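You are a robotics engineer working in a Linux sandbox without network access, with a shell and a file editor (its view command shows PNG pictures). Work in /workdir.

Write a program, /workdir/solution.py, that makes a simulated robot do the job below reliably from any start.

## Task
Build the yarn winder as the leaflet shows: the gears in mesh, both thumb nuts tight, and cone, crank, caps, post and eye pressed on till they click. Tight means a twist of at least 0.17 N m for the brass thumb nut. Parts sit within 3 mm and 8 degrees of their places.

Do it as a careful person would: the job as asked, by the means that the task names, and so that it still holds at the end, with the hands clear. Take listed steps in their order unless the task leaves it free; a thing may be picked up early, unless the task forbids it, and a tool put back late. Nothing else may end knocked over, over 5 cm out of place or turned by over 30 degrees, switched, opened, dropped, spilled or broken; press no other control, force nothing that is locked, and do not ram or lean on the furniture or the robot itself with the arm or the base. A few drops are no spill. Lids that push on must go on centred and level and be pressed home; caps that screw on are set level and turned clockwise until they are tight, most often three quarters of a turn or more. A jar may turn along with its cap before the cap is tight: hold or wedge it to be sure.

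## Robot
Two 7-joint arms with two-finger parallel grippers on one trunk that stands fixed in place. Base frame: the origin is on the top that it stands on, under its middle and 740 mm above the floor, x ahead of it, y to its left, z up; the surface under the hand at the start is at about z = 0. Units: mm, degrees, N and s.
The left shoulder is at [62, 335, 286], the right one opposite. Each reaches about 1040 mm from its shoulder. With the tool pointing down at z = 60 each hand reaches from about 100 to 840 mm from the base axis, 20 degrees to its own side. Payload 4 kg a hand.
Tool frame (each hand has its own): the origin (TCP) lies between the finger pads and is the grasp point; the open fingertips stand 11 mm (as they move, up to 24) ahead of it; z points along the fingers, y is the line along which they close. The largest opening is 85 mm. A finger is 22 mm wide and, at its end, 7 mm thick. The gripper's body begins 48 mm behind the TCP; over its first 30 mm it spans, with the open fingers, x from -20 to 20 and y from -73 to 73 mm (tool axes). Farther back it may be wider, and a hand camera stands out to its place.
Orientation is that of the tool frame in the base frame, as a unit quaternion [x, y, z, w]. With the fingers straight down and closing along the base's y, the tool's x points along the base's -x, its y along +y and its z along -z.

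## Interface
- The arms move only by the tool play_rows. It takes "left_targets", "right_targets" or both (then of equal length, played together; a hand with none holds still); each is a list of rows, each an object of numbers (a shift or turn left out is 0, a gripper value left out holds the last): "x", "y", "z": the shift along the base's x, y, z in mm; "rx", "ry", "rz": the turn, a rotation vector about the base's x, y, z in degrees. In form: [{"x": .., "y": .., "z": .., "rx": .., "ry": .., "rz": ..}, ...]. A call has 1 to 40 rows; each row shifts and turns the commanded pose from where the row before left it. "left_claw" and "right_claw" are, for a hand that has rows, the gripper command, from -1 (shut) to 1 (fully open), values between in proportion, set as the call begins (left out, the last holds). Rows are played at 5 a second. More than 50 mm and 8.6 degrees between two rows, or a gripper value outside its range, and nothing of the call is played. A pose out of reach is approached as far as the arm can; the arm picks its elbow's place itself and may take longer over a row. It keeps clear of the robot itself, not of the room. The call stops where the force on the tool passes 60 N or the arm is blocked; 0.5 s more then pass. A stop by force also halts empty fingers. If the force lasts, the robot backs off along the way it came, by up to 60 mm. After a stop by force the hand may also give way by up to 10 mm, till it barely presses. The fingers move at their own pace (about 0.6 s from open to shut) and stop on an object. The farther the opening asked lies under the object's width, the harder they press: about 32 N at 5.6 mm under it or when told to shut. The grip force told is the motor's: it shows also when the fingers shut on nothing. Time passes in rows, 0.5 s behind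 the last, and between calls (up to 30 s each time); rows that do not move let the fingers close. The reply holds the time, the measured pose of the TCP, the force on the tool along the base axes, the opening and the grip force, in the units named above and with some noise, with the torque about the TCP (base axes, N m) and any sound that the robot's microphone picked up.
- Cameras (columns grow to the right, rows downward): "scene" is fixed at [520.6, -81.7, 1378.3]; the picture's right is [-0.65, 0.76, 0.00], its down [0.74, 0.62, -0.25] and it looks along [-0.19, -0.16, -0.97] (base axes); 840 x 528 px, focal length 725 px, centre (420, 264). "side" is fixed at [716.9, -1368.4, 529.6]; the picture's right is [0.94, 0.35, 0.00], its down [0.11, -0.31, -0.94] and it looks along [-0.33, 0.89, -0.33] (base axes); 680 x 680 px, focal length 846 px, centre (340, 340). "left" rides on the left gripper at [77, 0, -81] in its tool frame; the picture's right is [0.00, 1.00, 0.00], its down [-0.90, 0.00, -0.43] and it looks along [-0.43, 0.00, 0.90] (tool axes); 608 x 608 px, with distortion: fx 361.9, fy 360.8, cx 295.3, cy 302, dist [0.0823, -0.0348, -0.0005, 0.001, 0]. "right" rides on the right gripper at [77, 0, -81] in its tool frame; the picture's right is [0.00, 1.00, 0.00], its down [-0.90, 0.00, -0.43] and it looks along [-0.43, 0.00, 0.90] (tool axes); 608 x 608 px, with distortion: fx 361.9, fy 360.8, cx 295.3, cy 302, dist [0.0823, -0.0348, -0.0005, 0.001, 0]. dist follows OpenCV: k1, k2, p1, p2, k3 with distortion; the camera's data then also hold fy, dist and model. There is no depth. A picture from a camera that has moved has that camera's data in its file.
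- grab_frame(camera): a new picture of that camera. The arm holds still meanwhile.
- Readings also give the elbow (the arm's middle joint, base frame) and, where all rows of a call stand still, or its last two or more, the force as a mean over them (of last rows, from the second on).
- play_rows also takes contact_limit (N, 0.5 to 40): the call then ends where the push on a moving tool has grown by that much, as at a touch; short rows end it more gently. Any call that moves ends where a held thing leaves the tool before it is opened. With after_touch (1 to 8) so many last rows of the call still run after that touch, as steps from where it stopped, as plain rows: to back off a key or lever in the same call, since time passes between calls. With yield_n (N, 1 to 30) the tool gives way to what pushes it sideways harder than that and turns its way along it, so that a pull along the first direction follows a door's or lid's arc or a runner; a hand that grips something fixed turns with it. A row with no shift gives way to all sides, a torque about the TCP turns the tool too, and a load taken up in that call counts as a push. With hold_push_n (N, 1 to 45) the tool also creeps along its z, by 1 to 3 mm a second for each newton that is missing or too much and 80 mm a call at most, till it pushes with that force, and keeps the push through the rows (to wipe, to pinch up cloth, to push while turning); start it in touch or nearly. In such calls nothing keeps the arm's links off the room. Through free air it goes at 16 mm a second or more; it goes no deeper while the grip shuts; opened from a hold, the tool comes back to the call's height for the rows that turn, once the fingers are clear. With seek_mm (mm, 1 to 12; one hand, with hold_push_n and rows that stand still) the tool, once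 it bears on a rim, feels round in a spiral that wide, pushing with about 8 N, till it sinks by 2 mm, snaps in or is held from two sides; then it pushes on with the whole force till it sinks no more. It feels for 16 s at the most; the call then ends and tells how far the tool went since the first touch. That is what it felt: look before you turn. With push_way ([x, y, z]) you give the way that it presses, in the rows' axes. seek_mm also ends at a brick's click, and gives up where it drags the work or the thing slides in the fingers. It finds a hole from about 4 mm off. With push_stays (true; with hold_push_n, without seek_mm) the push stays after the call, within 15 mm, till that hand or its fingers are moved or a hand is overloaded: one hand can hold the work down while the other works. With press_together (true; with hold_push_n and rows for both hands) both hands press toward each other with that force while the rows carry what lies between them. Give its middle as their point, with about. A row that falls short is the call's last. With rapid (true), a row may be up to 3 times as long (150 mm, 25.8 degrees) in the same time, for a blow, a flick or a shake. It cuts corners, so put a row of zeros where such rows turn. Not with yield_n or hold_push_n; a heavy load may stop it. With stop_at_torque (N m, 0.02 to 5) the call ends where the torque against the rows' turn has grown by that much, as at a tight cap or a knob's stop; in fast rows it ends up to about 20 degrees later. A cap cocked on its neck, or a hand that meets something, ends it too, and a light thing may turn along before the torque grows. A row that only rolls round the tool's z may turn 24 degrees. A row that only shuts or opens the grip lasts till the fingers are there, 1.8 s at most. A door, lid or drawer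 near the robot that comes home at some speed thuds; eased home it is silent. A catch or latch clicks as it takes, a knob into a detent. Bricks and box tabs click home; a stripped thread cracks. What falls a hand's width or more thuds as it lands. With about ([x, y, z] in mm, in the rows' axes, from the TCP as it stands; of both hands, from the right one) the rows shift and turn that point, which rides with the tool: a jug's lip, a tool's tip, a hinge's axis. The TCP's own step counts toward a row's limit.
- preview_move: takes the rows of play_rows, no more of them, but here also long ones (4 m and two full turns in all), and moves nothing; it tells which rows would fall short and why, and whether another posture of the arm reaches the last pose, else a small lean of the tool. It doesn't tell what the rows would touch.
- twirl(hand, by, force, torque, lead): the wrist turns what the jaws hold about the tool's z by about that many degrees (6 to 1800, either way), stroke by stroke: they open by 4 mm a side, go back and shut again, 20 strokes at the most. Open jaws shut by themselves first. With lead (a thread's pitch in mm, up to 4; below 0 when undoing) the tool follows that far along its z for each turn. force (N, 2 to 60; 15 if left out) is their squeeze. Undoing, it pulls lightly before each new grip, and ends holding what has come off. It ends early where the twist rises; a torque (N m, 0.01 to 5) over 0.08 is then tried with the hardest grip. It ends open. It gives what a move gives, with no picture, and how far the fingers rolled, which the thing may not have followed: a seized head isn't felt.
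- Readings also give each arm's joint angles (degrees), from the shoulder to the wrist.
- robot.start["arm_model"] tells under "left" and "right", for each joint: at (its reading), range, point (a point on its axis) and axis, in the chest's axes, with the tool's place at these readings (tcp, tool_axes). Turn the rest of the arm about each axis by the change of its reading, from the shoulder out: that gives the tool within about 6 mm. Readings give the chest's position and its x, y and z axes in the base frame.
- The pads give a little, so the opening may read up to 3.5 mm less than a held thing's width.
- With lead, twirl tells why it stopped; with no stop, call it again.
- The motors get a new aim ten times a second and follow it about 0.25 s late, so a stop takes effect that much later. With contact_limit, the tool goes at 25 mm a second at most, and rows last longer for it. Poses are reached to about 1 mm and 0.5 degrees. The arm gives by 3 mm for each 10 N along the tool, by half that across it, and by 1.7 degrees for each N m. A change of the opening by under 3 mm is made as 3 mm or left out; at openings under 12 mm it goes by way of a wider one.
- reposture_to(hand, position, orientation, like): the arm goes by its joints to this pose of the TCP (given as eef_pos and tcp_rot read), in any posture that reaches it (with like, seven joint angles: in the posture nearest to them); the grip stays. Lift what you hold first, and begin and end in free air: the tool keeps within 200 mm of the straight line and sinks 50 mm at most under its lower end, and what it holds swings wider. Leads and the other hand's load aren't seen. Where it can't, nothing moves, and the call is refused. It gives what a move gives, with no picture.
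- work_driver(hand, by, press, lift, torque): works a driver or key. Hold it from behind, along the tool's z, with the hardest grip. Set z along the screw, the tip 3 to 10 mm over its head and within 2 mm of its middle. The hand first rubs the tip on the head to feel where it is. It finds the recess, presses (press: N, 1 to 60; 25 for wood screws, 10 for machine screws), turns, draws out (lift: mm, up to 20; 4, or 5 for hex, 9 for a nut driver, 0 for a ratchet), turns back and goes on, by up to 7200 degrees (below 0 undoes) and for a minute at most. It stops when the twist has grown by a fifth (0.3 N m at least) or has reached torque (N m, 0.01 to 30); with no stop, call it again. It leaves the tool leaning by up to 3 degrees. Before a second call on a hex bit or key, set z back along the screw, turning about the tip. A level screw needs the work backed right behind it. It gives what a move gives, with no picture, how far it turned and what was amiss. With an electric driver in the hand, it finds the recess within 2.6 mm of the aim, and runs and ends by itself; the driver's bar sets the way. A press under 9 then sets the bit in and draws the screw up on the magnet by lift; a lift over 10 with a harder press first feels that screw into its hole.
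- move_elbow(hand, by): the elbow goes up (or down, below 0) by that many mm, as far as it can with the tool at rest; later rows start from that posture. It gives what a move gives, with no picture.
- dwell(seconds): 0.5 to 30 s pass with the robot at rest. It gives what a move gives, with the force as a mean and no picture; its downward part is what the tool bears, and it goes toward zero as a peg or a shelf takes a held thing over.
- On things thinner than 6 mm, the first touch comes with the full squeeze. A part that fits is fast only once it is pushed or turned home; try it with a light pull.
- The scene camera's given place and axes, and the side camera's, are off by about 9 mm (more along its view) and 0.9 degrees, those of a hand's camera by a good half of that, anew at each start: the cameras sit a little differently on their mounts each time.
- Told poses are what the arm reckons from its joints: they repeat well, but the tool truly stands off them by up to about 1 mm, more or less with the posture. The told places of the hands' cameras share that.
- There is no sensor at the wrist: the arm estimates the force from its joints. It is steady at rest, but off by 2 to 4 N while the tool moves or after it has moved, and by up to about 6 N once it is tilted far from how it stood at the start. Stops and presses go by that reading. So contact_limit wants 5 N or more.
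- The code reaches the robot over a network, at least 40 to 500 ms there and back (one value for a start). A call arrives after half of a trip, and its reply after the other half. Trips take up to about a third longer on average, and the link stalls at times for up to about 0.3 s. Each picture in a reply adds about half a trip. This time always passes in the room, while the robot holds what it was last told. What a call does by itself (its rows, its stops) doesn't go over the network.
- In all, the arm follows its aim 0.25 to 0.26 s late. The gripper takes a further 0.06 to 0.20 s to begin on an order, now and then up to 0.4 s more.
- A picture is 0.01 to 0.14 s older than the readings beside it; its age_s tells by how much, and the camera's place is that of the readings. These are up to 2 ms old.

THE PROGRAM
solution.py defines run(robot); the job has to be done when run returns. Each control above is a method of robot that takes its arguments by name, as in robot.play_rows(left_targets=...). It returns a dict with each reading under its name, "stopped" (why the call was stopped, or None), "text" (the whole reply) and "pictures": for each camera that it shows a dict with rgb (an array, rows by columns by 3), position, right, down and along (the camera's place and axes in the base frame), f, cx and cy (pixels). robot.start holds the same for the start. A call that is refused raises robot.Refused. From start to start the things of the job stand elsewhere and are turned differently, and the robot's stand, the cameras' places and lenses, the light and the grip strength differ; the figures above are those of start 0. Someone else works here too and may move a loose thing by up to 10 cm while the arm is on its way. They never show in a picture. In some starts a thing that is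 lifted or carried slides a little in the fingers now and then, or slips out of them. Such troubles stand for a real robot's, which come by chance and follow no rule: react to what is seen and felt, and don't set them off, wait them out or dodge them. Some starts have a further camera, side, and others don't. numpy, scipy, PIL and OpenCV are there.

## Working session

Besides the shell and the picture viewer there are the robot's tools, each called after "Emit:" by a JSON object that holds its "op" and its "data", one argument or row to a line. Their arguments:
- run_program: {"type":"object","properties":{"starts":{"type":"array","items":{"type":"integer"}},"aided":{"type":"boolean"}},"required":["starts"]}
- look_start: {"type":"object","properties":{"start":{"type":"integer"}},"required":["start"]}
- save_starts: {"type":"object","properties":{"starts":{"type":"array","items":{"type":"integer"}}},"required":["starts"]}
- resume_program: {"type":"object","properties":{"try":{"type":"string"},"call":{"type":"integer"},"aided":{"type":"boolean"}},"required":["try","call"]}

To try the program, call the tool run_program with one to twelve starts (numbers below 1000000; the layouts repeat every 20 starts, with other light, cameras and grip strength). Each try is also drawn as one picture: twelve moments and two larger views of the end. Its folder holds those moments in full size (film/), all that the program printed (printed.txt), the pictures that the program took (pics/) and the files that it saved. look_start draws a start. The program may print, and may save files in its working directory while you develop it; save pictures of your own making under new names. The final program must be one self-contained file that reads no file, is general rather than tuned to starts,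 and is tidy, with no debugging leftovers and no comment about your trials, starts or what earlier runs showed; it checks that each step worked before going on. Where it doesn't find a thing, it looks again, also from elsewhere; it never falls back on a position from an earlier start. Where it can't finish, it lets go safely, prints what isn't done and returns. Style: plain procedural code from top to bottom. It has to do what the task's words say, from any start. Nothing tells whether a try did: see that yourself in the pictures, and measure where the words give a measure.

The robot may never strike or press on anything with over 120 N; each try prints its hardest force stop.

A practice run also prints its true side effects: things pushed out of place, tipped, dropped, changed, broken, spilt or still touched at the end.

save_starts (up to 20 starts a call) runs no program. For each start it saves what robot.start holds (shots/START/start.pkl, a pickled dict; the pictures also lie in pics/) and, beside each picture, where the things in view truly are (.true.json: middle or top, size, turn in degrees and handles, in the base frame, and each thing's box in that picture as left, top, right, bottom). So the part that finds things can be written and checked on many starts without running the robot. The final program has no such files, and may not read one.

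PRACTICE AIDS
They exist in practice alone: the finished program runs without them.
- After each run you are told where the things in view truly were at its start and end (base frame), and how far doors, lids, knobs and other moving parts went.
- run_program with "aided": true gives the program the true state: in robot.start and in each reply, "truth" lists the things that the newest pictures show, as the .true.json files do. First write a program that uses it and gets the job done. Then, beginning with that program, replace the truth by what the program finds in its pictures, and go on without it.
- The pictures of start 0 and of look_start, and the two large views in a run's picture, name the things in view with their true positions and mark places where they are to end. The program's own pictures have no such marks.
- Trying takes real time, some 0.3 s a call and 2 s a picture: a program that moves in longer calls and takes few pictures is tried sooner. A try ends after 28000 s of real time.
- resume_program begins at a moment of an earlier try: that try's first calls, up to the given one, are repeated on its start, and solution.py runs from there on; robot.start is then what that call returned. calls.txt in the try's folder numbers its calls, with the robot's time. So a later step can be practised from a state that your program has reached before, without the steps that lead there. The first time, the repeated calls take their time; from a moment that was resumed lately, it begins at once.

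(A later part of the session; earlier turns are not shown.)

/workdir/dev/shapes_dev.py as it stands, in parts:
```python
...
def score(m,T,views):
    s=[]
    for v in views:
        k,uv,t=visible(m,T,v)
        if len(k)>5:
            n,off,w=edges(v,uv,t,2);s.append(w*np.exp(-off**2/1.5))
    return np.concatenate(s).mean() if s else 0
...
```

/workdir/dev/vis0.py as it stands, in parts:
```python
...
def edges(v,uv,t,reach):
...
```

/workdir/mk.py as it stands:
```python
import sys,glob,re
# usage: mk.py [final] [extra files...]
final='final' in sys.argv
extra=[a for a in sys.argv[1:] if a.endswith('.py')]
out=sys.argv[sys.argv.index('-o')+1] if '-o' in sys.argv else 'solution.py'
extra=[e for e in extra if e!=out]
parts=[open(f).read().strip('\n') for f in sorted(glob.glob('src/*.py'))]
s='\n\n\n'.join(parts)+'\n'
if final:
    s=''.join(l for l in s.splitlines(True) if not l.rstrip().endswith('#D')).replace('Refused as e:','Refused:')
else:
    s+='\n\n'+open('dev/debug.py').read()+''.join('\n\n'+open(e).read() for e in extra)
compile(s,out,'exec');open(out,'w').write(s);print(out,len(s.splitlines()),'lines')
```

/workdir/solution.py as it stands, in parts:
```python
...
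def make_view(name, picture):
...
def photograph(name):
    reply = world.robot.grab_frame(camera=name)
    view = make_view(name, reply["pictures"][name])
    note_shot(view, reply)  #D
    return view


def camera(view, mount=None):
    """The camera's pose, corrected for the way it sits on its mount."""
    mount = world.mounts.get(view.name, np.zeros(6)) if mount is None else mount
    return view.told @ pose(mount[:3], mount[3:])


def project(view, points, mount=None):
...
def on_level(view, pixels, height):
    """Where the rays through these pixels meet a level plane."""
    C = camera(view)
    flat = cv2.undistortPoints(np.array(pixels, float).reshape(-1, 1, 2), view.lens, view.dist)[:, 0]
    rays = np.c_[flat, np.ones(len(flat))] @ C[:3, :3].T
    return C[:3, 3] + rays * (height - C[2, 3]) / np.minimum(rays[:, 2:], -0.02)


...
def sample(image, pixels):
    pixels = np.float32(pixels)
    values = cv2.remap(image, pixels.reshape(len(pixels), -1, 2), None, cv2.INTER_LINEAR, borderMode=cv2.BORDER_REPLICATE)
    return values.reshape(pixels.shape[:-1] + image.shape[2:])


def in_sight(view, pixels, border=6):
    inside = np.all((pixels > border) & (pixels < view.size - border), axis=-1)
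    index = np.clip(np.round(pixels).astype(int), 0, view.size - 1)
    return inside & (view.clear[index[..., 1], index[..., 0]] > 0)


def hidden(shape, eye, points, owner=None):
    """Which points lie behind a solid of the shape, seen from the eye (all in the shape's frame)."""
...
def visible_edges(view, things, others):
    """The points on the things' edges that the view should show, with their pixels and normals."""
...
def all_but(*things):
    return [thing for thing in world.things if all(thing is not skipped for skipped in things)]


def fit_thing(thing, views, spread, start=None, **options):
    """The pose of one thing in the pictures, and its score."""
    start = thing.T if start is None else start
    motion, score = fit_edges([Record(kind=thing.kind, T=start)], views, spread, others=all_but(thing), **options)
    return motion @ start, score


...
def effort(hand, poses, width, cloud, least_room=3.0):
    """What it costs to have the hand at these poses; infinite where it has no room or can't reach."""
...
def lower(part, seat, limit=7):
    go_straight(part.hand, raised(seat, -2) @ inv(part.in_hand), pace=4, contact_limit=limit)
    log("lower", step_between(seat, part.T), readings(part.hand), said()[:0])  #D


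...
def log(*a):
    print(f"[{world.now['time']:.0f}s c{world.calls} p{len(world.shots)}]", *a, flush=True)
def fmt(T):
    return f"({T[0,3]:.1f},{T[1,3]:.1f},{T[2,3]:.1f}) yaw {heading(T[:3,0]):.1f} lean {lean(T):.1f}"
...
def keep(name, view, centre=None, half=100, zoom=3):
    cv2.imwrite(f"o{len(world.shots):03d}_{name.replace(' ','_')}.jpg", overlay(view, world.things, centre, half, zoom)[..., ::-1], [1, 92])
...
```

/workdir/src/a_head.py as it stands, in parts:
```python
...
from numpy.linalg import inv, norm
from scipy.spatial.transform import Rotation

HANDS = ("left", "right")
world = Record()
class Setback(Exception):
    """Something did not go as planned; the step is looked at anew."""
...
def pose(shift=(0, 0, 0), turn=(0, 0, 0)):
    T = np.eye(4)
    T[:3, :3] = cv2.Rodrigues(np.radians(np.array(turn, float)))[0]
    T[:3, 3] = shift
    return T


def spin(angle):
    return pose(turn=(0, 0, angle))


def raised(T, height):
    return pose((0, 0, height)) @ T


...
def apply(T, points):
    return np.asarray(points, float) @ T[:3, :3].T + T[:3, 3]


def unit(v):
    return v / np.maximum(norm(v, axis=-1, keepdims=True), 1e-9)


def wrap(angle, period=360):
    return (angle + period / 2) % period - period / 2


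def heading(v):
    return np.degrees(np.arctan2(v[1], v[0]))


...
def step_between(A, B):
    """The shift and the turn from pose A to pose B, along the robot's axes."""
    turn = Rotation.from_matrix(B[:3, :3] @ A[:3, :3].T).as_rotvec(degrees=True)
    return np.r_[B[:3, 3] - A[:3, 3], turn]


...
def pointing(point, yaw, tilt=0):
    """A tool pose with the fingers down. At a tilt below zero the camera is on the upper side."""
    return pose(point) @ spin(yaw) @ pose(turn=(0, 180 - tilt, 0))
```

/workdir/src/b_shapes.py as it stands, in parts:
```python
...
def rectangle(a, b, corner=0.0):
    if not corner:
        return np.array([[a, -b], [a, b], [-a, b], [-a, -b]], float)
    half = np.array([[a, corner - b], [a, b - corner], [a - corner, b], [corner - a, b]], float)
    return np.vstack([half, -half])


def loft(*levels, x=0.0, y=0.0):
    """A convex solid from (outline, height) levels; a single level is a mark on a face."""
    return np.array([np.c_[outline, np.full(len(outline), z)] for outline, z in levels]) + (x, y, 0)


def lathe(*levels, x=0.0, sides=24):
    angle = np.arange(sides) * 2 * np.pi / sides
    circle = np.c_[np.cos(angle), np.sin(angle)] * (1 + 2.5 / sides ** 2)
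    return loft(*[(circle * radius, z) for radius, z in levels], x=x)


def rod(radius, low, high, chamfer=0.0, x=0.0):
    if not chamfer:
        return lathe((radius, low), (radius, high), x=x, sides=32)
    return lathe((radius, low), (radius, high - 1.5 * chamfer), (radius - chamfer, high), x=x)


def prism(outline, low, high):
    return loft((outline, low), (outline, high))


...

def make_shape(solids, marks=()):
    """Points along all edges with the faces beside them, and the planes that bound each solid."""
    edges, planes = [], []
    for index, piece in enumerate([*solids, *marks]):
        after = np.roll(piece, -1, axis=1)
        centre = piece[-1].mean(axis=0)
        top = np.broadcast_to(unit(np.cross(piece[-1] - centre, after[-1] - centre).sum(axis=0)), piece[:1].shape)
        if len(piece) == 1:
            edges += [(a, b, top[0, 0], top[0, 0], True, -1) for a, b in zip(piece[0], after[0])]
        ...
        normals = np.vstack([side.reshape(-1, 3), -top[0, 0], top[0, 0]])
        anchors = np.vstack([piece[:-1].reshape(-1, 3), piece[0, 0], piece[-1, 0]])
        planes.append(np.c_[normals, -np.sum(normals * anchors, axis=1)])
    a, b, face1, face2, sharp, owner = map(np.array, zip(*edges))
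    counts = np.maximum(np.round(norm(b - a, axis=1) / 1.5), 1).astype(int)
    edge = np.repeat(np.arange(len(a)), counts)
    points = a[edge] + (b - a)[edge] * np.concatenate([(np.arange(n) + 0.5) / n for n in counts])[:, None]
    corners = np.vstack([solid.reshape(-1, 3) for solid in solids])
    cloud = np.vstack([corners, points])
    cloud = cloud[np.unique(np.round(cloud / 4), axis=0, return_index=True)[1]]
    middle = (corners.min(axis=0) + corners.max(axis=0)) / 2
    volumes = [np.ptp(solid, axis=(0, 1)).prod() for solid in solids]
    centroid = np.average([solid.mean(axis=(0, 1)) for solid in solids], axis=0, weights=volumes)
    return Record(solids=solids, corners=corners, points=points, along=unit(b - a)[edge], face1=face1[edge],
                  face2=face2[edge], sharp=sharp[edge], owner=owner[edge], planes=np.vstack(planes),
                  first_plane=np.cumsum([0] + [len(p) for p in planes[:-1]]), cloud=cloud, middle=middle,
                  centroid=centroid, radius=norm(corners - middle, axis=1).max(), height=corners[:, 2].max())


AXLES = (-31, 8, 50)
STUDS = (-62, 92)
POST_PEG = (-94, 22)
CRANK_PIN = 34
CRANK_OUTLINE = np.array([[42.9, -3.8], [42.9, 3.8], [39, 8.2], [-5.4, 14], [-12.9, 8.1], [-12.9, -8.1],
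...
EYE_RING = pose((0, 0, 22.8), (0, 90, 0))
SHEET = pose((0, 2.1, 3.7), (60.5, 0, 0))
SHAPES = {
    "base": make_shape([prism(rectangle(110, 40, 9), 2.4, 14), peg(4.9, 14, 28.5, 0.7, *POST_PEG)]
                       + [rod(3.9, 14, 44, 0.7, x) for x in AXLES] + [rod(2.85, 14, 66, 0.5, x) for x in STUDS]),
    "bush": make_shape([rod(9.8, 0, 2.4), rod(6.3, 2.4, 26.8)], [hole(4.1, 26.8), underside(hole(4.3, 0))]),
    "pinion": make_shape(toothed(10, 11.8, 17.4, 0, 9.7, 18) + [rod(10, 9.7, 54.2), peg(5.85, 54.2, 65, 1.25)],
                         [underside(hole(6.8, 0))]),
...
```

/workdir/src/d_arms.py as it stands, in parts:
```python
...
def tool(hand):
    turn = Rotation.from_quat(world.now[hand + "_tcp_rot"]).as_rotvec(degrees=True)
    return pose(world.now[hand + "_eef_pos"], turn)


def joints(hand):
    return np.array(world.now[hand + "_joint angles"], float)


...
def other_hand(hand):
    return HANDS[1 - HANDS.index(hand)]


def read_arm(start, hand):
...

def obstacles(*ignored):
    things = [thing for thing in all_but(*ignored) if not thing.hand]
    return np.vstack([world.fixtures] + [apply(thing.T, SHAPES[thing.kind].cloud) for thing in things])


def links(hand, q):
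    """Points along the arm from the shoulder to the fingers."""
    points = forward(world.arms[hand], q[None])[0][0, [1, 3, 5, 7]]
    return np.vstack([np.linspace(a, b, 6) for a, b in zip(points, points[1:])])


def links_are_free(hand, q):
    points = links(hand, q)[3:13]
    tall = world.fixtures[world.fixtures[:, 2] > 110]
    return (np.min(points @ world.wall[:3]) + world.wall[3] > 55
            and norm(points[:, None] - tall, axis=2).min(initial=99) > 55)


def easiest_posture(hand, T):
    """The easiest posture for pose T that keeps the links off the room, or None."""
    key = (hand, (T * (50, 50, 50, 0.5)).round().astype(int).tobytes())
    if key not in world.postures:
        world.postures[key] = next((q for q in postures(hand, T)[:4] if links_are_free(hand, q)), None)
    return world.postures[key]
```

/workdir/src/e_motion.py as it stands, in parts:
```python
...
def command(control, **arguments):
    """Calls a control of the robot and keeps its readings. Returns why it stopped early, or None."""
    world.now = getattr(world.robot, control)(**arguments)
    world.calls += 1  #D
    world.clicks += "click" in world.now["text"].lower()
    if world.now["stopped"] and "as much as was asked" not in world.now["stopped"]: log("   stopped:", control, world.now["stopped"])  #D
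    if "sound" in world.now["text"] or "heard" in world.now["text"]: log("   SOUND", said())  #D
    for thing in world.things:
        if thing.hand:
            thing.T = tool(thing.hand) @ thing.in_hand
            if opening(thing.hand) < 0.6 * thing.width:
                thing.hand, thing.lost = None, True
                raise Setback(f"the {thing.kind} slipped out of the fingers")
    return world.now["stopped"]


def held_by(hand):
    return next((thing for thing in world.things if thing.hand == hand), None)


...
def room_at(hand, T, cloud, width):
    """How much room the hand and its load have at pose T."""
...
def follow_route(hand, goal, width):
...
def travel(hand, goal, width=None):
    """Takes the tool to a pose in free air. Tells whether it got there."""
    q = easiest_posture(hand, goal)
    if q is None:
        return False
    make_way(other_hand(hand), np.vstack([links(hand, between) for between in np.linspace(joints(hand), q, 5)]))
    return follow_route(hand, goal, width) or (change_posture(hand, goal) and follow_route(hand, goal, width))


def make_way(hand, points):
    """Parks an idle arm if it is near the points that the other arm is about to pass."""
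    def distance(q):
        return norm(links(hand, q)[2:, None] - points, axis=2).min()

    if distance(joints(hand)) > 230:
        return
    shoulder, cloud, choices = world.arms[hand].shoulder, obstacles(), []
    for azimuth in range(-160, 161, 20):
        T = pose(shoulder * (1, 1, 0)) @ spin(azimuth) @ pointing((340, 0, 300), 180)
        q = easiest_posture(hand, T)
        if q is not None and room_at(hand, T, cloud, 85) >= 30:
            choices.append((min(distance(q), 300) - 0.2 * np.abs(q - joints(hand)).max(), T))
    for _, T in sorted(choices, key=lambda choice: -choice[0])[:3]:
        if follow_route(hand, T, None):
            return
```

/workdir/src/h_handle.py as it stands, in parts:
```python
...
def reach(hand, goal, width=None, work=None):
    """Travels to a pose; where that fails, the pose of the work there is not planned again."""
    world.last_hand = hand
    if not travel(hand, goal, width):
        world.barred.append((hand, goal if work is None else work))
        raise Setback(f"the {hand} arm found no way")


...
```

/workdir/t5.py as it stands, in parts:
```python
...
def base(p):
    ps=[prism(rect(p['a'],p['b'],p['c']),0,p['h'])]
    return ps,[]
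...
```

View /workdir/v/a.png

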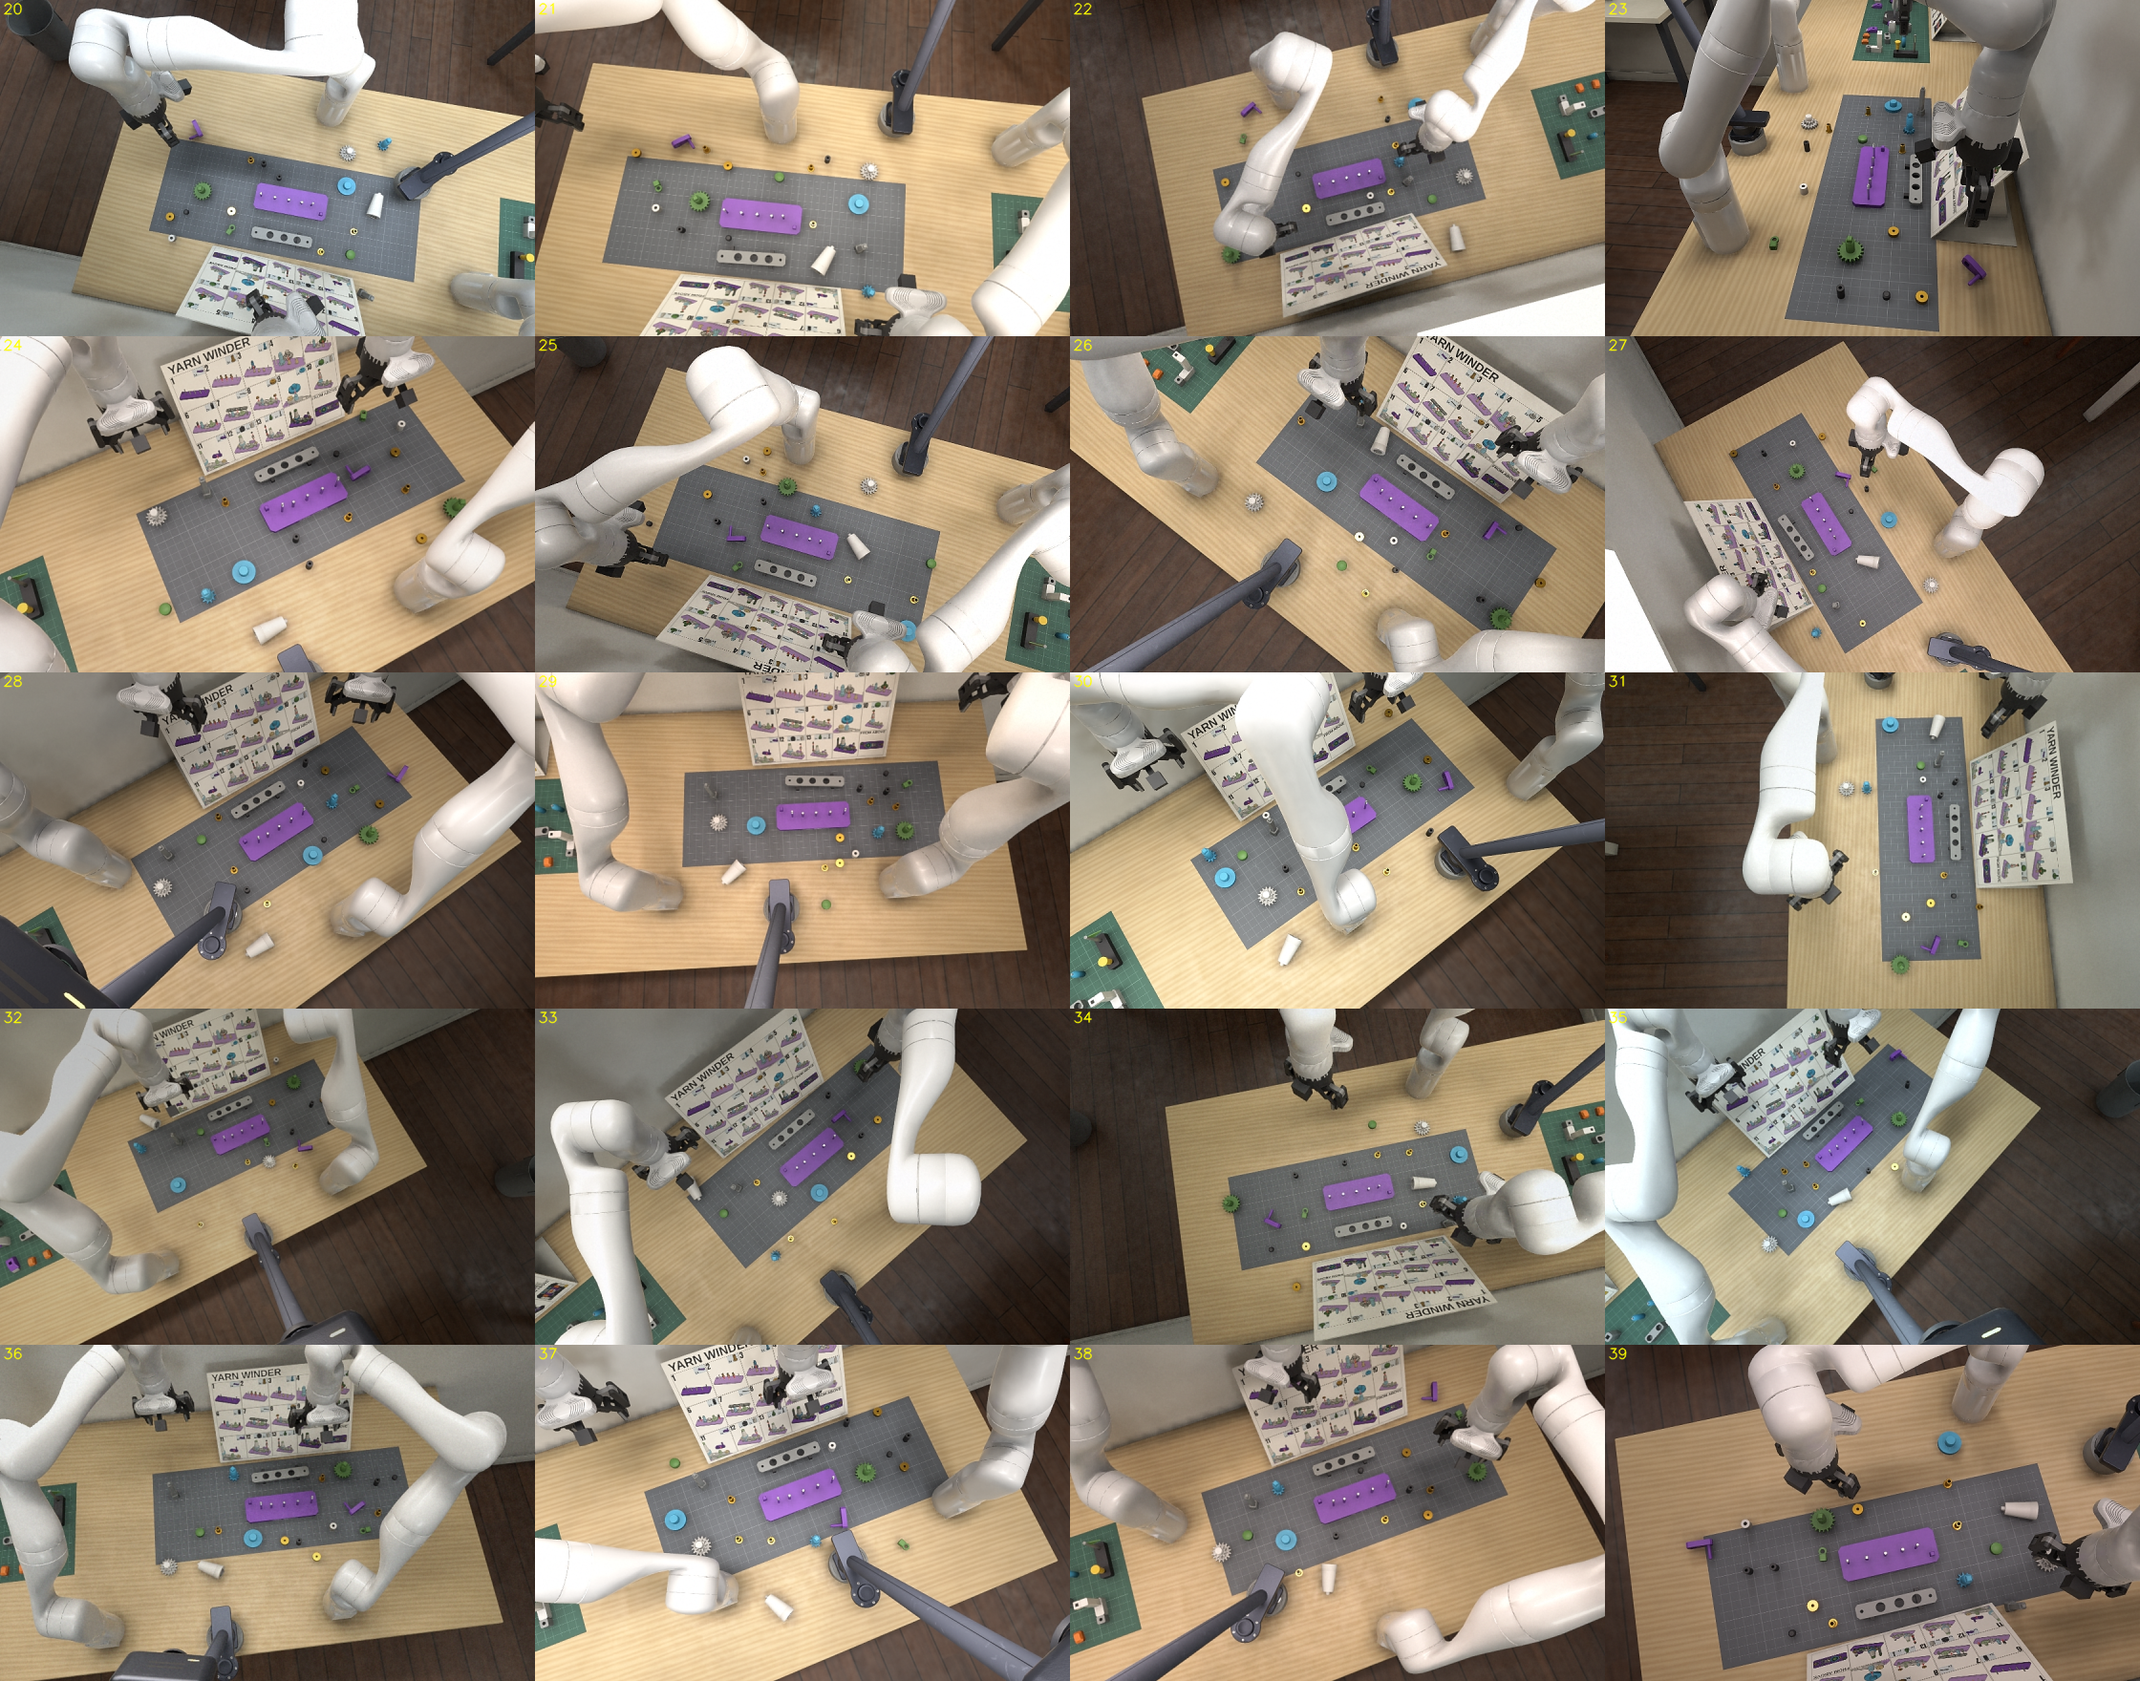

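```bash
cd /workdir && python3 - <<'EOF'
s=open('src/b_shapes.py').read()
s=s.replace('''def make_shape(solids''','''def skin(solid, spacing):
    """Points all over the sides of a solid."""
    rings = np.vstack([np.linspace(a, b, int(norm(b - a, axis=1).max() / spacing) + 2) for a, b in zip(solid, solid[1:])])
    after = np.roll(rings, -1, axis=1)
    return np.linspace(rings, after, int(norm(after - rings, axis=2).max() / spacing) + 2).reshape(-1, 3)


def make_shape(solids''')
a=s.index("    cloud = np.vstack([corners, points])"); b=s.index("AXLES =")
s=s[:a]+'''    middle = (corners.min(axis=0) + corners.max(axis=0)) / 2
    radius = norm(corners - middle, axis=1).max()
    spacing = np.clip(radius / 12, 4, 10)
    cloud = np.vstack([corners, points] + [skin(solid, spacing) for solid in solids])
    cloud = cloud[np.unique(np.round(cloud / spacing), axis=0, return_index=True)[1]]
    volumes = [np.ptp(solid, axis=(0, 1)).prod() for solid in solids]
    return Record(solids=solids, corners=corners, points=points, along=unit(b - a)[edge], face1=face1[edge],
                  face2=face2[edge], sharp=sharp[edge], owner=owner[edge], planes=np.vstack(planes),
                  first_plane=np.cumsum([0] + [len(p) for p in planes[:-1]]), cloud=cloud, middle=middle, radius=radius,
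                  centroid=np.average([solid.mean(axis=(0, 1)) for solid in solids], axis=0, weights=volumes))


'''+s[b:]
s=s.replace('''SHEET = pose((0, 2.1, 3.7), (60.5, 0, 0))
''','''SHEET = pose((0, 2.1, 3.7), (-29.5, 0, 0))
PANELS = [apply(SHEET @ pose((80.9 * (column - 2), 0, 51.7 + 87.9 * row), (90, 0, 0)), loft((rectangle(40.45, 43.95), 0)))
          for column in range(5) for row in range(3) if (column + row) % 2 == 0]
''')
s=s.rstrip()[:-1]+'''    "leaflet": make_shape([apply(SHEET, prism(rectangle(211.5, 1.5) + (0, 1.5), 0, 300)),
                           prism(rectangle(211.5, 94) + (0, 101), 0, 2),
                           loft((rectangle(125, 60) + (0, 90), 2), (rectangle(125, 2) + (0, 108), 175))], PANELS),
    "rest": make_shape([prism(rectangle(4, 25) + (x, 0), 0, 12) for x in (-45, 45)] + [prism(rectangle(45, 3), 0, 4)]),
    "pole": make_shape([rod(50, 0, 45), rod(36, 45, 88), prism(rectangle(100, 28) - (20, 0), 88, 110),
                        rod(18, 110, 900) - np.array([0, 240])[:, None, None] * (1, 0, 0)]),
    "foot": make_shape([rod(53, 0, 200), lathe((53, 200), (72, 240), (72, 345))]),
}
'''
open('src/b_shapes.py','w').write(s)

s=open('src/d_arms.py').read()
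a=s.index("def obstacles("); b=s.index("def links(")
s=s[:a]+'''def obstacles(*ignored):
    return np.vstack([apply(thing.T, SHAPES[thing.kind].cloud) for thing in all_but(*ignored) if not thing.hand])


def add_thing(kind, T):
    world.things.append(Record(kind=kind, T=T, hand=None))
    return world.things[-1]


def note_room():
    """Keeps what stands tall, for the arms' links to stay off."""
    cloud = obstacles()
    world.tall, world.postures = cloud[cloud[:, 2] > 180][::4], {}


'''+s[b:]
s=s.replace('''    tall = world.fixtures[world.fixtures[:, 2] > 110]
    return (np.min(points @ world.wall[:3]) + world.wall[3] > 55
            and norm(points[:, None] - tall, axis=2).min(initial=99) > 55)
''','''    return np.min(points @ world.wall[:3]) + world.wall[3] > 55 and cdist(points, world.tall).min() > 58
''')
open('src/d_arms.py','w').write(s)
s=open('src/a_head.py').read()
s=s.replace("from scipy.spatial.transform","from scipy.spatial.distance import cdist\nfrom scipy.spatial.transform")
open('src/a_head.py','w').write(s)

s=open('src/e_motion.py').read()
a=s.index("def make_way(")
s=s[:a]+'''def make_way(hand, points):
    """Parks an idle arm if it is near the points that the other arm is about to pass."""
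    def distance(q):
        return cdist(links(hand, q)[2:], points).min()

    now = distance(joints(hand))
    if now > 250:
        return
    shoulder, cloud, choices = world.arms[hand].shoulder, obstacles(), []
    for azimuth, (radius, height) in itertools.product(range(-60, 141, 20), ((430, 340), (300, 430))):
        T = pose(shoulder * (1, 1, 0)) @ spin(azimuth * np.sign(shoulder[1])) @ pointing((radius, 0, height), 180)
        q = easiest_posture(hand, T)
        if q is not None and distance(q) > now + 20 and room_at(hand, T, cloud, 85) >= 25:
            choices.append((min(distance(q), 330) + 0.1 * (radius - abs(azimuth - 80)), T))
    for _, T in sorted(choices, key=lambda choice: -choice[0])[:8]:
        if follow_route(hand, T, None):
            return
'''
s=s.replace('''    world.clicks += "click" in world.now["text"].lower()
''','''    world.clicks += any(sound in world.now["text"].partition("heard:")[2] for sound in ("snap", "click"))
''')
s=s.replace('''                thing.hand, thing.lost = None, True
                raise''','''                lose(thing)
                raise''')
s=s.replace('''def held_by(hand):''','''def lose(part):
    """Takes a part off the map and notes where to begin the search for it."""
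    world.things, world.last_seen = all_but(part), part.T[:3, 3]


def held_by(hand):''')
open('src/e_motion.py','w').write(s)
EOF
cat > src/f_find.py <<'EOF'
# ---------------------------------------------------------------- finding the base and the room

def purple(view):
    return (view.lab[..., 1] - view.lab[..., 2] > 30) & (view.clear > 0)


def spot_base(view):
    """Lays the base's outline over the purple that a view shows. Returns how well it is filled, and its pose."""
    ground = np.stack(np.meshgrid(np.arange(-100, 900, 4), np.arange(-800, 800, 4), [12]), axis=-1)[:, :, 0]
    pixels = project(view, ground)
    cover = sample(np.float32(purple(view)), pixels) * in_sight(view, pixels)
    patch = np.stack(np.meshgrid(np.arange(-136, 137, 4), np.arange(-136, 137, 4), [0]), axis=-1)[:, :, 0]
    best = (0, 0, (0, 0))
    for yaw in range(-180, 0, 3):
        outside = np.max(np.abs(apply(spin(-yaw), patch)[..., :2]) - (110, 40), axis=-1)
        kernel = (outside <= 0) * 1.0 - (np.abs(outside - 14) < 6)
        fill = cv2.filter2D(np.float32(cover), -1, np.float32(kernel / np.sum(outside <= 0)))
        best = max(best, (fill.max(), yaw, np.unravel_index(fill.argmax(), fill.shape)))
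    return best[0], pose(ground[best[2]] * (1, 1, 0)) @ spin(best[1])


def find_base():
    """The rough pose of the base. Where the arms hide it, they draw back and all cameras look."""
    best = spot_base(world.first_views["scene"])
    for radius, yaw in ((330, 180), (330, 90), (330, 270), (480, 180)):
        if best[0] > 0.75:
            break
        for hand in HANDS:
            foot = world.arms[hand].shoulder * (1, 1, 0)
            follow_route(hand, pose(foot) @ spin(heading(tool(hand)[:3, 3] - foot)) @ pointing((radius, 0, 380), yaw), None)
        best = max([best] + [spot_base(photograph(name)) for name in ("scene", *HANDS)], key=lambda found: found[0])
    log("base spotted", best[0], fmt(best[1]))  #D
    if best[0] < 0.45:
        raise Setback("the base was not found")
    return best[1]


def lay_out_room():
    """Places the wall, and for now the leaflet, by the base."""
    world.room = world.base.T
    world.wall = np.r_[-world.room[:3, 1], world.room[:3, 1] @ world.room[:3, 3] + 340]
    world.leaflet.T = world.room @ pose((0, 160, 0))
    note_room()


def view_from(hand, T):
    """A stand-in for the view that a hand's camera would have at tool pose T."""
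    first = world.first_views[hand]
    return Record(**{**vars(first), "told": T @ inv(first.tool) @ first.told})


def look_down(target, height, worth, hands=HANDS):
    """Takes a picture of a place on the table from the viewpoint that is worth most. None if there is no way."""
    cloud, options = obstacles(), []
    for hand, yaw, tilt in itertools.product(hands, range(0, 360, 30), (20, 0, -25, -45)):
        T = pointing((0, 0, height), yaw, tilt)
        T = pose(target * (1, 1, 0) - on_level(view_from(hand, T), [(304, 225)], 0)[0]) @ T
        cost = effort(hand, [T], 85, cloud, 25) + 30 * (hand != world.last_hand)
        if cost < np.inf:
            options.append((worth(view_from(hand, T)) * np.exp(-cost / 400), hand, T))
    for _, hand, T in sorted(options, key=lambda option: -option[0])[:4]:
        if travel(hand, T, 85):
            return photograph(hand)
    return None


def fit_base(views, spread):
    """Fits the base and the camera's mount together, first by colour and then by edges. Returns the score."""
    for view in views:
        view.outline = cv2.GaussianBlur(np.float32(purple(view)) * 60, (0, 0), 1)[..., None]
    start = world.base.T
    spread = (spread, spread, 0.1, 0, 0, spread / 4)
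    T = fit_thing(world.base, views, spread, reaches=(30, 20, 12, 8, 4), calibrate=True, layer="outline")[0]
    world.base.T, score = fit_thing(world.base, views, spread, T, reaches=(4, 3, 2, 1.5, 1.5), calibrate=True)
    log("fit base", views[0].name, len(views), step_between(start, world.base.T), world.mounts[views[0].name], "%.2f" % score)  #D
    return score


def calibrate(hand, base_known):
    """Finds how a hand's camera sits on its mount, from views of the base taken from different sides."""
    views = []

    def worth(view):
        corners = in_sight(view, project(view, apply(world.base.T, SHAPES["base"].solids[0][1])), 25)
        novelty = min([norm(step_between(view.told, earlier.told)[3:]) for earlier in views] + [110])
        return (0.05 + corners.mean()) * novelty

    for count in range(6):
        view = look_down(world.base.T[:3, 3], 135, worth, [hand])
        if view is None:
            break
        fill, T = spot_base(view)
        log("calib view", hand, fmt(view.tool), "fill %.2f" % fill, step_between(world.base.T, T))  #D
        if fill > 0.5 and norm(T[:3, 3] - world.base.T[:3, 3]) > 30:
            views, world.base.T, base_known = [], T, False
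        views.append(view)
        if len(views) >= 3:
            world.mounts.pop(hand, None)
            if fit_base(views, 0.3 if base_known else 10) > 0.4:
                for v in views: keep("calib", v, None, 304, 1)  #D
                return views
    raise Setback(f"the {hand} camera could not be checked on the base")


def find_leaflet(views):
    """Tries the leaflet's outline and panels at all likely places, and fits the best."""
    scores, start = 0, world.room @ pose((0, 165, 0))
    shifts = np.array(list(itertools.product(range(-72, 73, 4), range(-32, 33, 4), [0])))
    for view in views:
        points = visible_edges(view, [Record(kind="leaflet", T=start)], [])[0][::4]
        light = view.lab[..., 0]
        lines = np.minimum(np.hypot(cv2.Sobel(light, -1, 1, 0), cv2.Sobel(light, -1, 0, 1)), 25) * view.clear
        lines = cv2.GaussianBlur(lines, (0, 0), 1.5) - cv2.GaussianBlur(lines, (0, 0), 6)
        if len(points):
            pixels = [project(view, apply(start @ spin(yaw) @ inv(start), points) + shifts[:, None] @ start[:3, :3].T)
                      for yaw in range(-4, 5)]
            scores = scores + np.array([np.sum(sample(lines, p) * in_sight(view, p), axis=1) for p in pixels])
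    yaw, shift = np.unravel_index(np.argmax(scores), np.shape(scores))
    start = start @ pose(shifts[shift], (0, 0, yaw - 4))
    world.leaflet.T, score = fit_thing(world.leaflet, views, (4, 4, 0.1, 0, 0, 1), start, reaches=(4, 2, 1.5))
    log("leaflet", fmt(inv(world.room) @ start), fmt(inv(world.room) @ world.leaflet.T), "%.2f" % score)  #D
    note_room()


def set_up(robot):
    """Gets to know the arms, the cameras and the room. Returns the pictures taken on the way."""
    vars(world).update(robot=robot, now=robot.start, mounts={}, things=[], barred=[], clicks=0, last_hand=None,
                       last_seen=None, wall=np.array([-1, 0, 0, 2000]), built={})
    world.calls, world.shots = 0, []  #D
    world.arms = {hand: read_arm(robot.start, hand) for hand in HANDS}
    world.first_views = {name: make_view(name, robot.start["pictures"][name]) for name in ("scene", *HANDS)}
    add_thing("pole", np.eye(4))
    for hand in HANDS:
        add_thing("foot", pose(world.arms[hand].shoulder * (1, 1, 0)))
    note_room()
    world.base = world.built["base"] = add_thing("base", find_base())
    world.leaflet = add_thing("leaflet", np.eye(4))
    lay_out_room()
    first, second = sorted(HANDS, key=lambda hand: abs(norm(world.arms[hand].shoulder - world.base.T[:3, 3]) - 520))
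    views = calibrate(first, False)
    lay_out_room()
    views += calibrate(second, True)
    find_leaflet(views)
    return views
EOF
cat > src/f_parts.py <<'EOF'
# ---------------------------------------------------------------- finding the parts

def lying(kind, roll=0):
    """The pose in which a part rests on its side, with the side at this heading in its own frame up."""
    shape, T = SHAPES[kind], pose(turn=(0, -90, 0)) @ spin(-roll)
    hull = cv2.convexHull(np.float32(apply(T, shape.corners)[:, [0, 2]]))[:, 0]
    after = np.roll(hull, -1, axis=0)
    weight_at = apply(T, shape.centroid)[0]
    under = (hull[:, 0] <= weight_at) != (after[:, 0] <= weight_at)
    run = (after - hull)[under][np.argmin((hull + after)[under, 1])]
    T = pose(turn=(0, wrap(heading(run), 180), 0)) @ T
    return raised(T, -apply(T, shape.corners)[:, 2].min())


TABLE = np.stack(np.meshgrid(np.arange(-550, 551, 25), np.arange(-400, 326, 25), [6]), axis=-1)[:, :, 0]


def shown(view):
    """How well a view shows each place of the table, from 0 to 1."""
    points, eye = apply(world.room, TABLE.reshape(-1, 3)), camera(view)[:3, 3]
    quality = np.clip((700 - norm(points - eye, axis=1)) / 300, 0, 1) * in_sight(view, project(view, points), 25)
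    for thing in world.things:
        if SHAPES[thing.kind].radius > 150:
            back, index = inv(thing.T), np.flatnonzero(quality)
            quality[index[hidden(SHAPES[thing.kind], apply(back, eye), apply(back, points[index]))]] = 0
    return quality.reshape(TABLE.shape[:2])


def look_where_wanted(wanted, height):
    """Takes the picture that shows most of the places still wanted, and lowers their weights."""
    dense = cv2.GaussianBlur(wanted, (0, 0), 3, borderType=cv2.BORDER_CONSTANT)
    target = TABLE[np.unravel_index(dense.argmax(), dense.shape)]
    view = look_down(apply(world.room, target), height, lambda view: np.sum(wanted * shown(view)))
    wanted *= 1 - 0.4 * (norm(TABLE - target, axis=2) < 90)
    if view:
        wanted *= 1 - 0.8 * shown(view)
    return view
EOF
python3 - <<'EOF'
s=open('/workdir/src/e_motion.py').read()
s=s.replace('''    make_way(other_hand(hand), np.vstack(''','''    world.last_hand = hand
    make_way(other_hand(hand), np.vstack(''')
open('/workdir/src/e_motion.py','w').write(s)
s=open('/workdir/src/h_handle.py').read()
s=s.replace("    world.last_hand = hand\n","")
open('/workdir/src/h_handle.py','w').write(s)
EOF
cat > t16.py <<'EOF'
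exec(open('solution.py').read())
import pickle,time
world.mounts={}
for s in range(40):
    st=pickle.load(open(f'shots/{s}/start.pkl','rb'));world.now=st
    o=[]
    for n in ('scene','left','right'):
        t=time.time();v=make_view(n,st['pictures'][n]);f,T=spot_base(v);o.append(f'{n} {f:.2f} {fmt(T)[:-9]}')
    print(s,*o,'%.1f'%(time.time()-t))
EOF
python3 mk.py && python3 t16.py
```

```text
solution.py 1397 lines
0 scene 0.97 (324.0,-164.0,0.0) yaw -45.0 left 0.48 (348.0,-164.0,0.0) yaw -39.0 right 0.59 (380.0,-212.0,0.0) yaw -48.0 1.7
1 scene 0.97 (324.0,-360.0,0.0) yaw -90.0 left 0.14 (408.0,-252.0,0.0) yaw -15.0 right 0.07 (196.0,-620.0,0.0) yaw -12.0 1.5
2 scene 0.97 (368.0,-216.0,0.0) yaw -90.0 left 0.68 (368.0,-164.0,0.0) yaw -90.0 right 0.20 (868.0,-368.0,0.0) yaw -177.0 1.5
3 scene 0.98 (388.0,-112.0,0.0) yaw -90.0 left 0.46 (368.0,-60.0,0.0) yaw -90.0 right 0.66 (368.0,-164.0,0.0) yaw -90.0 1.5
4 scene 0.97 (360.0,-192.0,0.0) yaw -93.0 left 0.11 (488.0,-108.0,0.0) yaw -177.0 right 0.56 (384.0,-252.0,0.0) yaw -84.0 1.5
5 scene 0.95 (336.0,-260.0,0.0) yaw -93.0 left 0.79 (324.0,-252.0,0.0) yaw -87.0 right 0.63 (324.0,-268.0,0.0) yaw -93.0 1.9
6 scene 0.97 (324.0,-132.0,0.0) yaw -90.0 left 0.20 (404.0,-72.0,0.0) yaw -3.0 right 0.54 (332.0,-156.0,0.0) yaw -81.0 2.0
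7 scene 0.96 (480.0,-300.0,0.0) yaw -45.0 left 0.31 (484.0,-256.0,0.0) yaw -12.0 right 0.94 (484.0,-324.0,0.0) yaw -45.0 1.5
8 scene 0.97 (280.0,-104.0,0.0) yaw -45.0 left 0.93 (268.0,-96.0,0.0) yaw -45.0 right 0.08 (432.0,-104.0,0.0) yaw -141.0 1.5
9 scene 0.94 (268.0,-108.0,0.0) yaw -87.0 left 0.17 (656.0,32.0,0.0) yaw -75.0 right 0.05 (500.0,-292.0,0.0) yaw -57.0 1.5
10 scene 0.97 (252.0,200.0,0.0) yaw -90.0 left 0.71 (268.0,228.0,0.0) yaw -87.0 right 0.87 (272.0,188.0,0.0) yaw -93.0 1.8
11 scene 0.98 (468.0,-292.0,0.0) yaw -45.0 left 0.56 (472.0,-292.0,0.0) yaw -33.0 right 0.39 (476.0,-372.0,0.0) yaw -162.0 1.4
12 scene 0.99 (388.0,-104.0,0.0) yaw -93.0 left 0.84 (372.0,-108.0,0.0) yaw -90.0 right 0.32 (324.0,-212.0,0.0) yaw -156.0 1.5
13 scene 0.95 (376.0,-184.0,0.0) yaw -90.0 left 0.39 (368.0,-180.0,0.0) yaw -87.0 right 0.96 (372.0,-200.0,0.0) yaw -90.0 1.5
14 scene 0.97 (480.0,-316.0,0.0) yaw -45.0 left 0.60 (476.0,-300.0,0.0) yaw -39.0 right 0.55 (532.0,-368.0,0.0) yaw -45.0 1.5
15 scene 0.98 (340.0,-252.0,0.0) yaw -90.0 left 0.28 (696.0,-172.0,0.0) yaw -108.0 right 0.92 (324.0,-252.0,0.0) yaw -93.0 1.9
16 scene 0.95 (344.0,-192.0,0.0) yaw -90.0 left 0.57 (372.0,-172.0,0.0) yaw -93.0 right 0.96 (376.0,-196.0,0.0) yaw -93.0 1.5
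17 scene 0.96 (216.0,36.0,0.0) yaw -90.0 left 0.00 (-100.0,-800.0,0.0) yaw 0.0 right 0.15 (652.0,192.0,0.0) yaw -84.0 1.9
18 scene 0.98 (356.0,-92.0,0.0) yaw -45.0 left 0.57 (348.0,-104.0,0.0) yaw -42.0 right 0.70 (372.0,-124.0,0.0) yaw -45.0 1.8
19 scene 0.98 (456.0,-312.0,0.0) yaw -45.0 left 0.20 (688.0,-44.0,0.0) yaw -60.0 right 0.98 (476.0,-300.0,0.0) yaw -45.0 1.5
20 scene 0.97 (352.0,-156.0,0.0) yaw -45.0 left 0.12 (628.0,-28.0,0.0) yaw -69.0 right 0.19 (456.0,-248.0,0.0) yaw -12.0 1.7
21 scene 0.98 (332.0,-368.0,0.0) yaw -90.0 left 0.20 (732.0,-328.0,0.0) yaw -60.0 right 0.10 (372.0,-488.0,0.0) yaw -12.0 1.5
22 scene 0.97 (384.0,-208.0,0.0) yaw -90.0 left 0.76 (380.0,-200.0,0.0) yaw -90.0 right 0.44 (376.0,-308.0,0.0) yaw -87.0 1.6
23 scene 0.97 (380.0,-100.0,0.0) yaw -90.0 left 0.55 (372.0,-104.0,0.0) yaw -87.0 right 0.08 (588.0,-296.0,0.0) yaw -75.0 1.6
24 scene 0.98 (364.0,-208.0,0.0) yaw -90.0 left 0.08 (476.0,-104.0,0.0) yaw -177.0 right 0.98 (368.0,-204.0,0.0) yaw -90.0 1.6
25 scene 0.96 (324.0,-240.0,0.0) yaw -87.0 left 0.28 (764.0,-156.0,0.0) yaw -102.0 right 0.13 (372.0,-420.0,0.0) yaw -60.0 1.5
26 scene 0.97 (336.0,-152.0,0.0) yaw -90.0 left 0.74 (324.0,-132.0,0.0) yaw -87.0 right 0.94 (328.0,-156.0,0.0) yaw -90.0 1.6
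27 scene 0.97 (484.0,-320.0,0.0) yaw -45.0 left 0.49 (480.0,-268.0,0.0) yaw -24.0 right 0.99 (472.0,-304.0,0.0) yaw -45.0 1.5
28 scene 0.97 (252.0,-92.0,0.0) yaw -45.0 left 0.80 (268.0,-104.0,0.0) yaw -42.0 right 0.09 (420.0,-104.0,0.0) yaw -147.0 1.5
29 scene 0.99 (288.0,-96.0,0.0) yaw -90.0 left 0.22 (624.0,-32.0,0.0) yaw -108.0 right 0.09 (496.0,-196.0,0.0) yaw -102.0 1.8
30 scene 0.36 (304.0,124.0,0.0) yaw -24.0 left 0.20 (676.0,204.0,0.0) yaw -75.0 right 0.81 (264.0,176.0,0.0) yaw -93.0 1.5
31 scene 0.98 (484.0,-324.0,0.0) yaw -45.0 left 0.97 (480.0,-312.0,0.0) yaw -45.0 right 0.63 (520.0,-352.0,0.0) yaw -45.0 1.5
32 scene 0.95 (384.0,-84.0,0.0) yaw -90.0 left 0.82 (368.0,-100.0,0.0) yaw -90.0 right 0.05 (572.0,-244.0,0.0) yaw -123.0 1.5
33 scene 0.95 (372.0,-192.0,0.0) yaw -90.0 left 0.21 (896.0,-84.0,0.0) yaw -6.0 right 0.79 (372.0,-200.0,0.0) yaw -90.0 1.5
34 scene 0.97 (460.0,-304.0,0.0) yaw -45.0 left 0.93 (476.0,-304.0,0.0) yaw -45.0 right 0.97 (472.0,-300.0,0.0) yaw -45.0 1.4
35 scene 0.97 (308.0,-252.0,0.0) yaw -90.0 left 0.25 (704.0,-148.0,0.0) yaw -108.0 right 0.94 (312.0,-256.0,0.0) yaw -93.0 1.5
36 scene 0.99 (360.0,-212.0,0.0) yaw -90.0 left 0.15 (480.0,-124.0,0.0) yaw -177.0 right 0.95 (372.0,-200.0,0.0) yaw -90.0 2.1
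37 scene 0.98 (220.0,68.0,0.0) yaw -90.0 left 0.11 (588.0,104.0,0.0) yaw -18.0 right 0.44 (752.0,-72.0,0.0) yaw -105.0 1.9
38 scene 0.98 (328.0,-84.0,0.0) yaw -45.0 left 0.34 (524.0,272.0,0.0) yaw -57.0 right 0.56 (388.0,-140.0,0.0) yaw -48.0 1.5
39 scene 0.98 (492.0,-292.0,0.0) yaw -45.0 left 0.76 (468.0,-304.0,0.0) yaw -45.0 right 0.98 (476.0,-308.0,0.0) yaw -45.0 1.7
```

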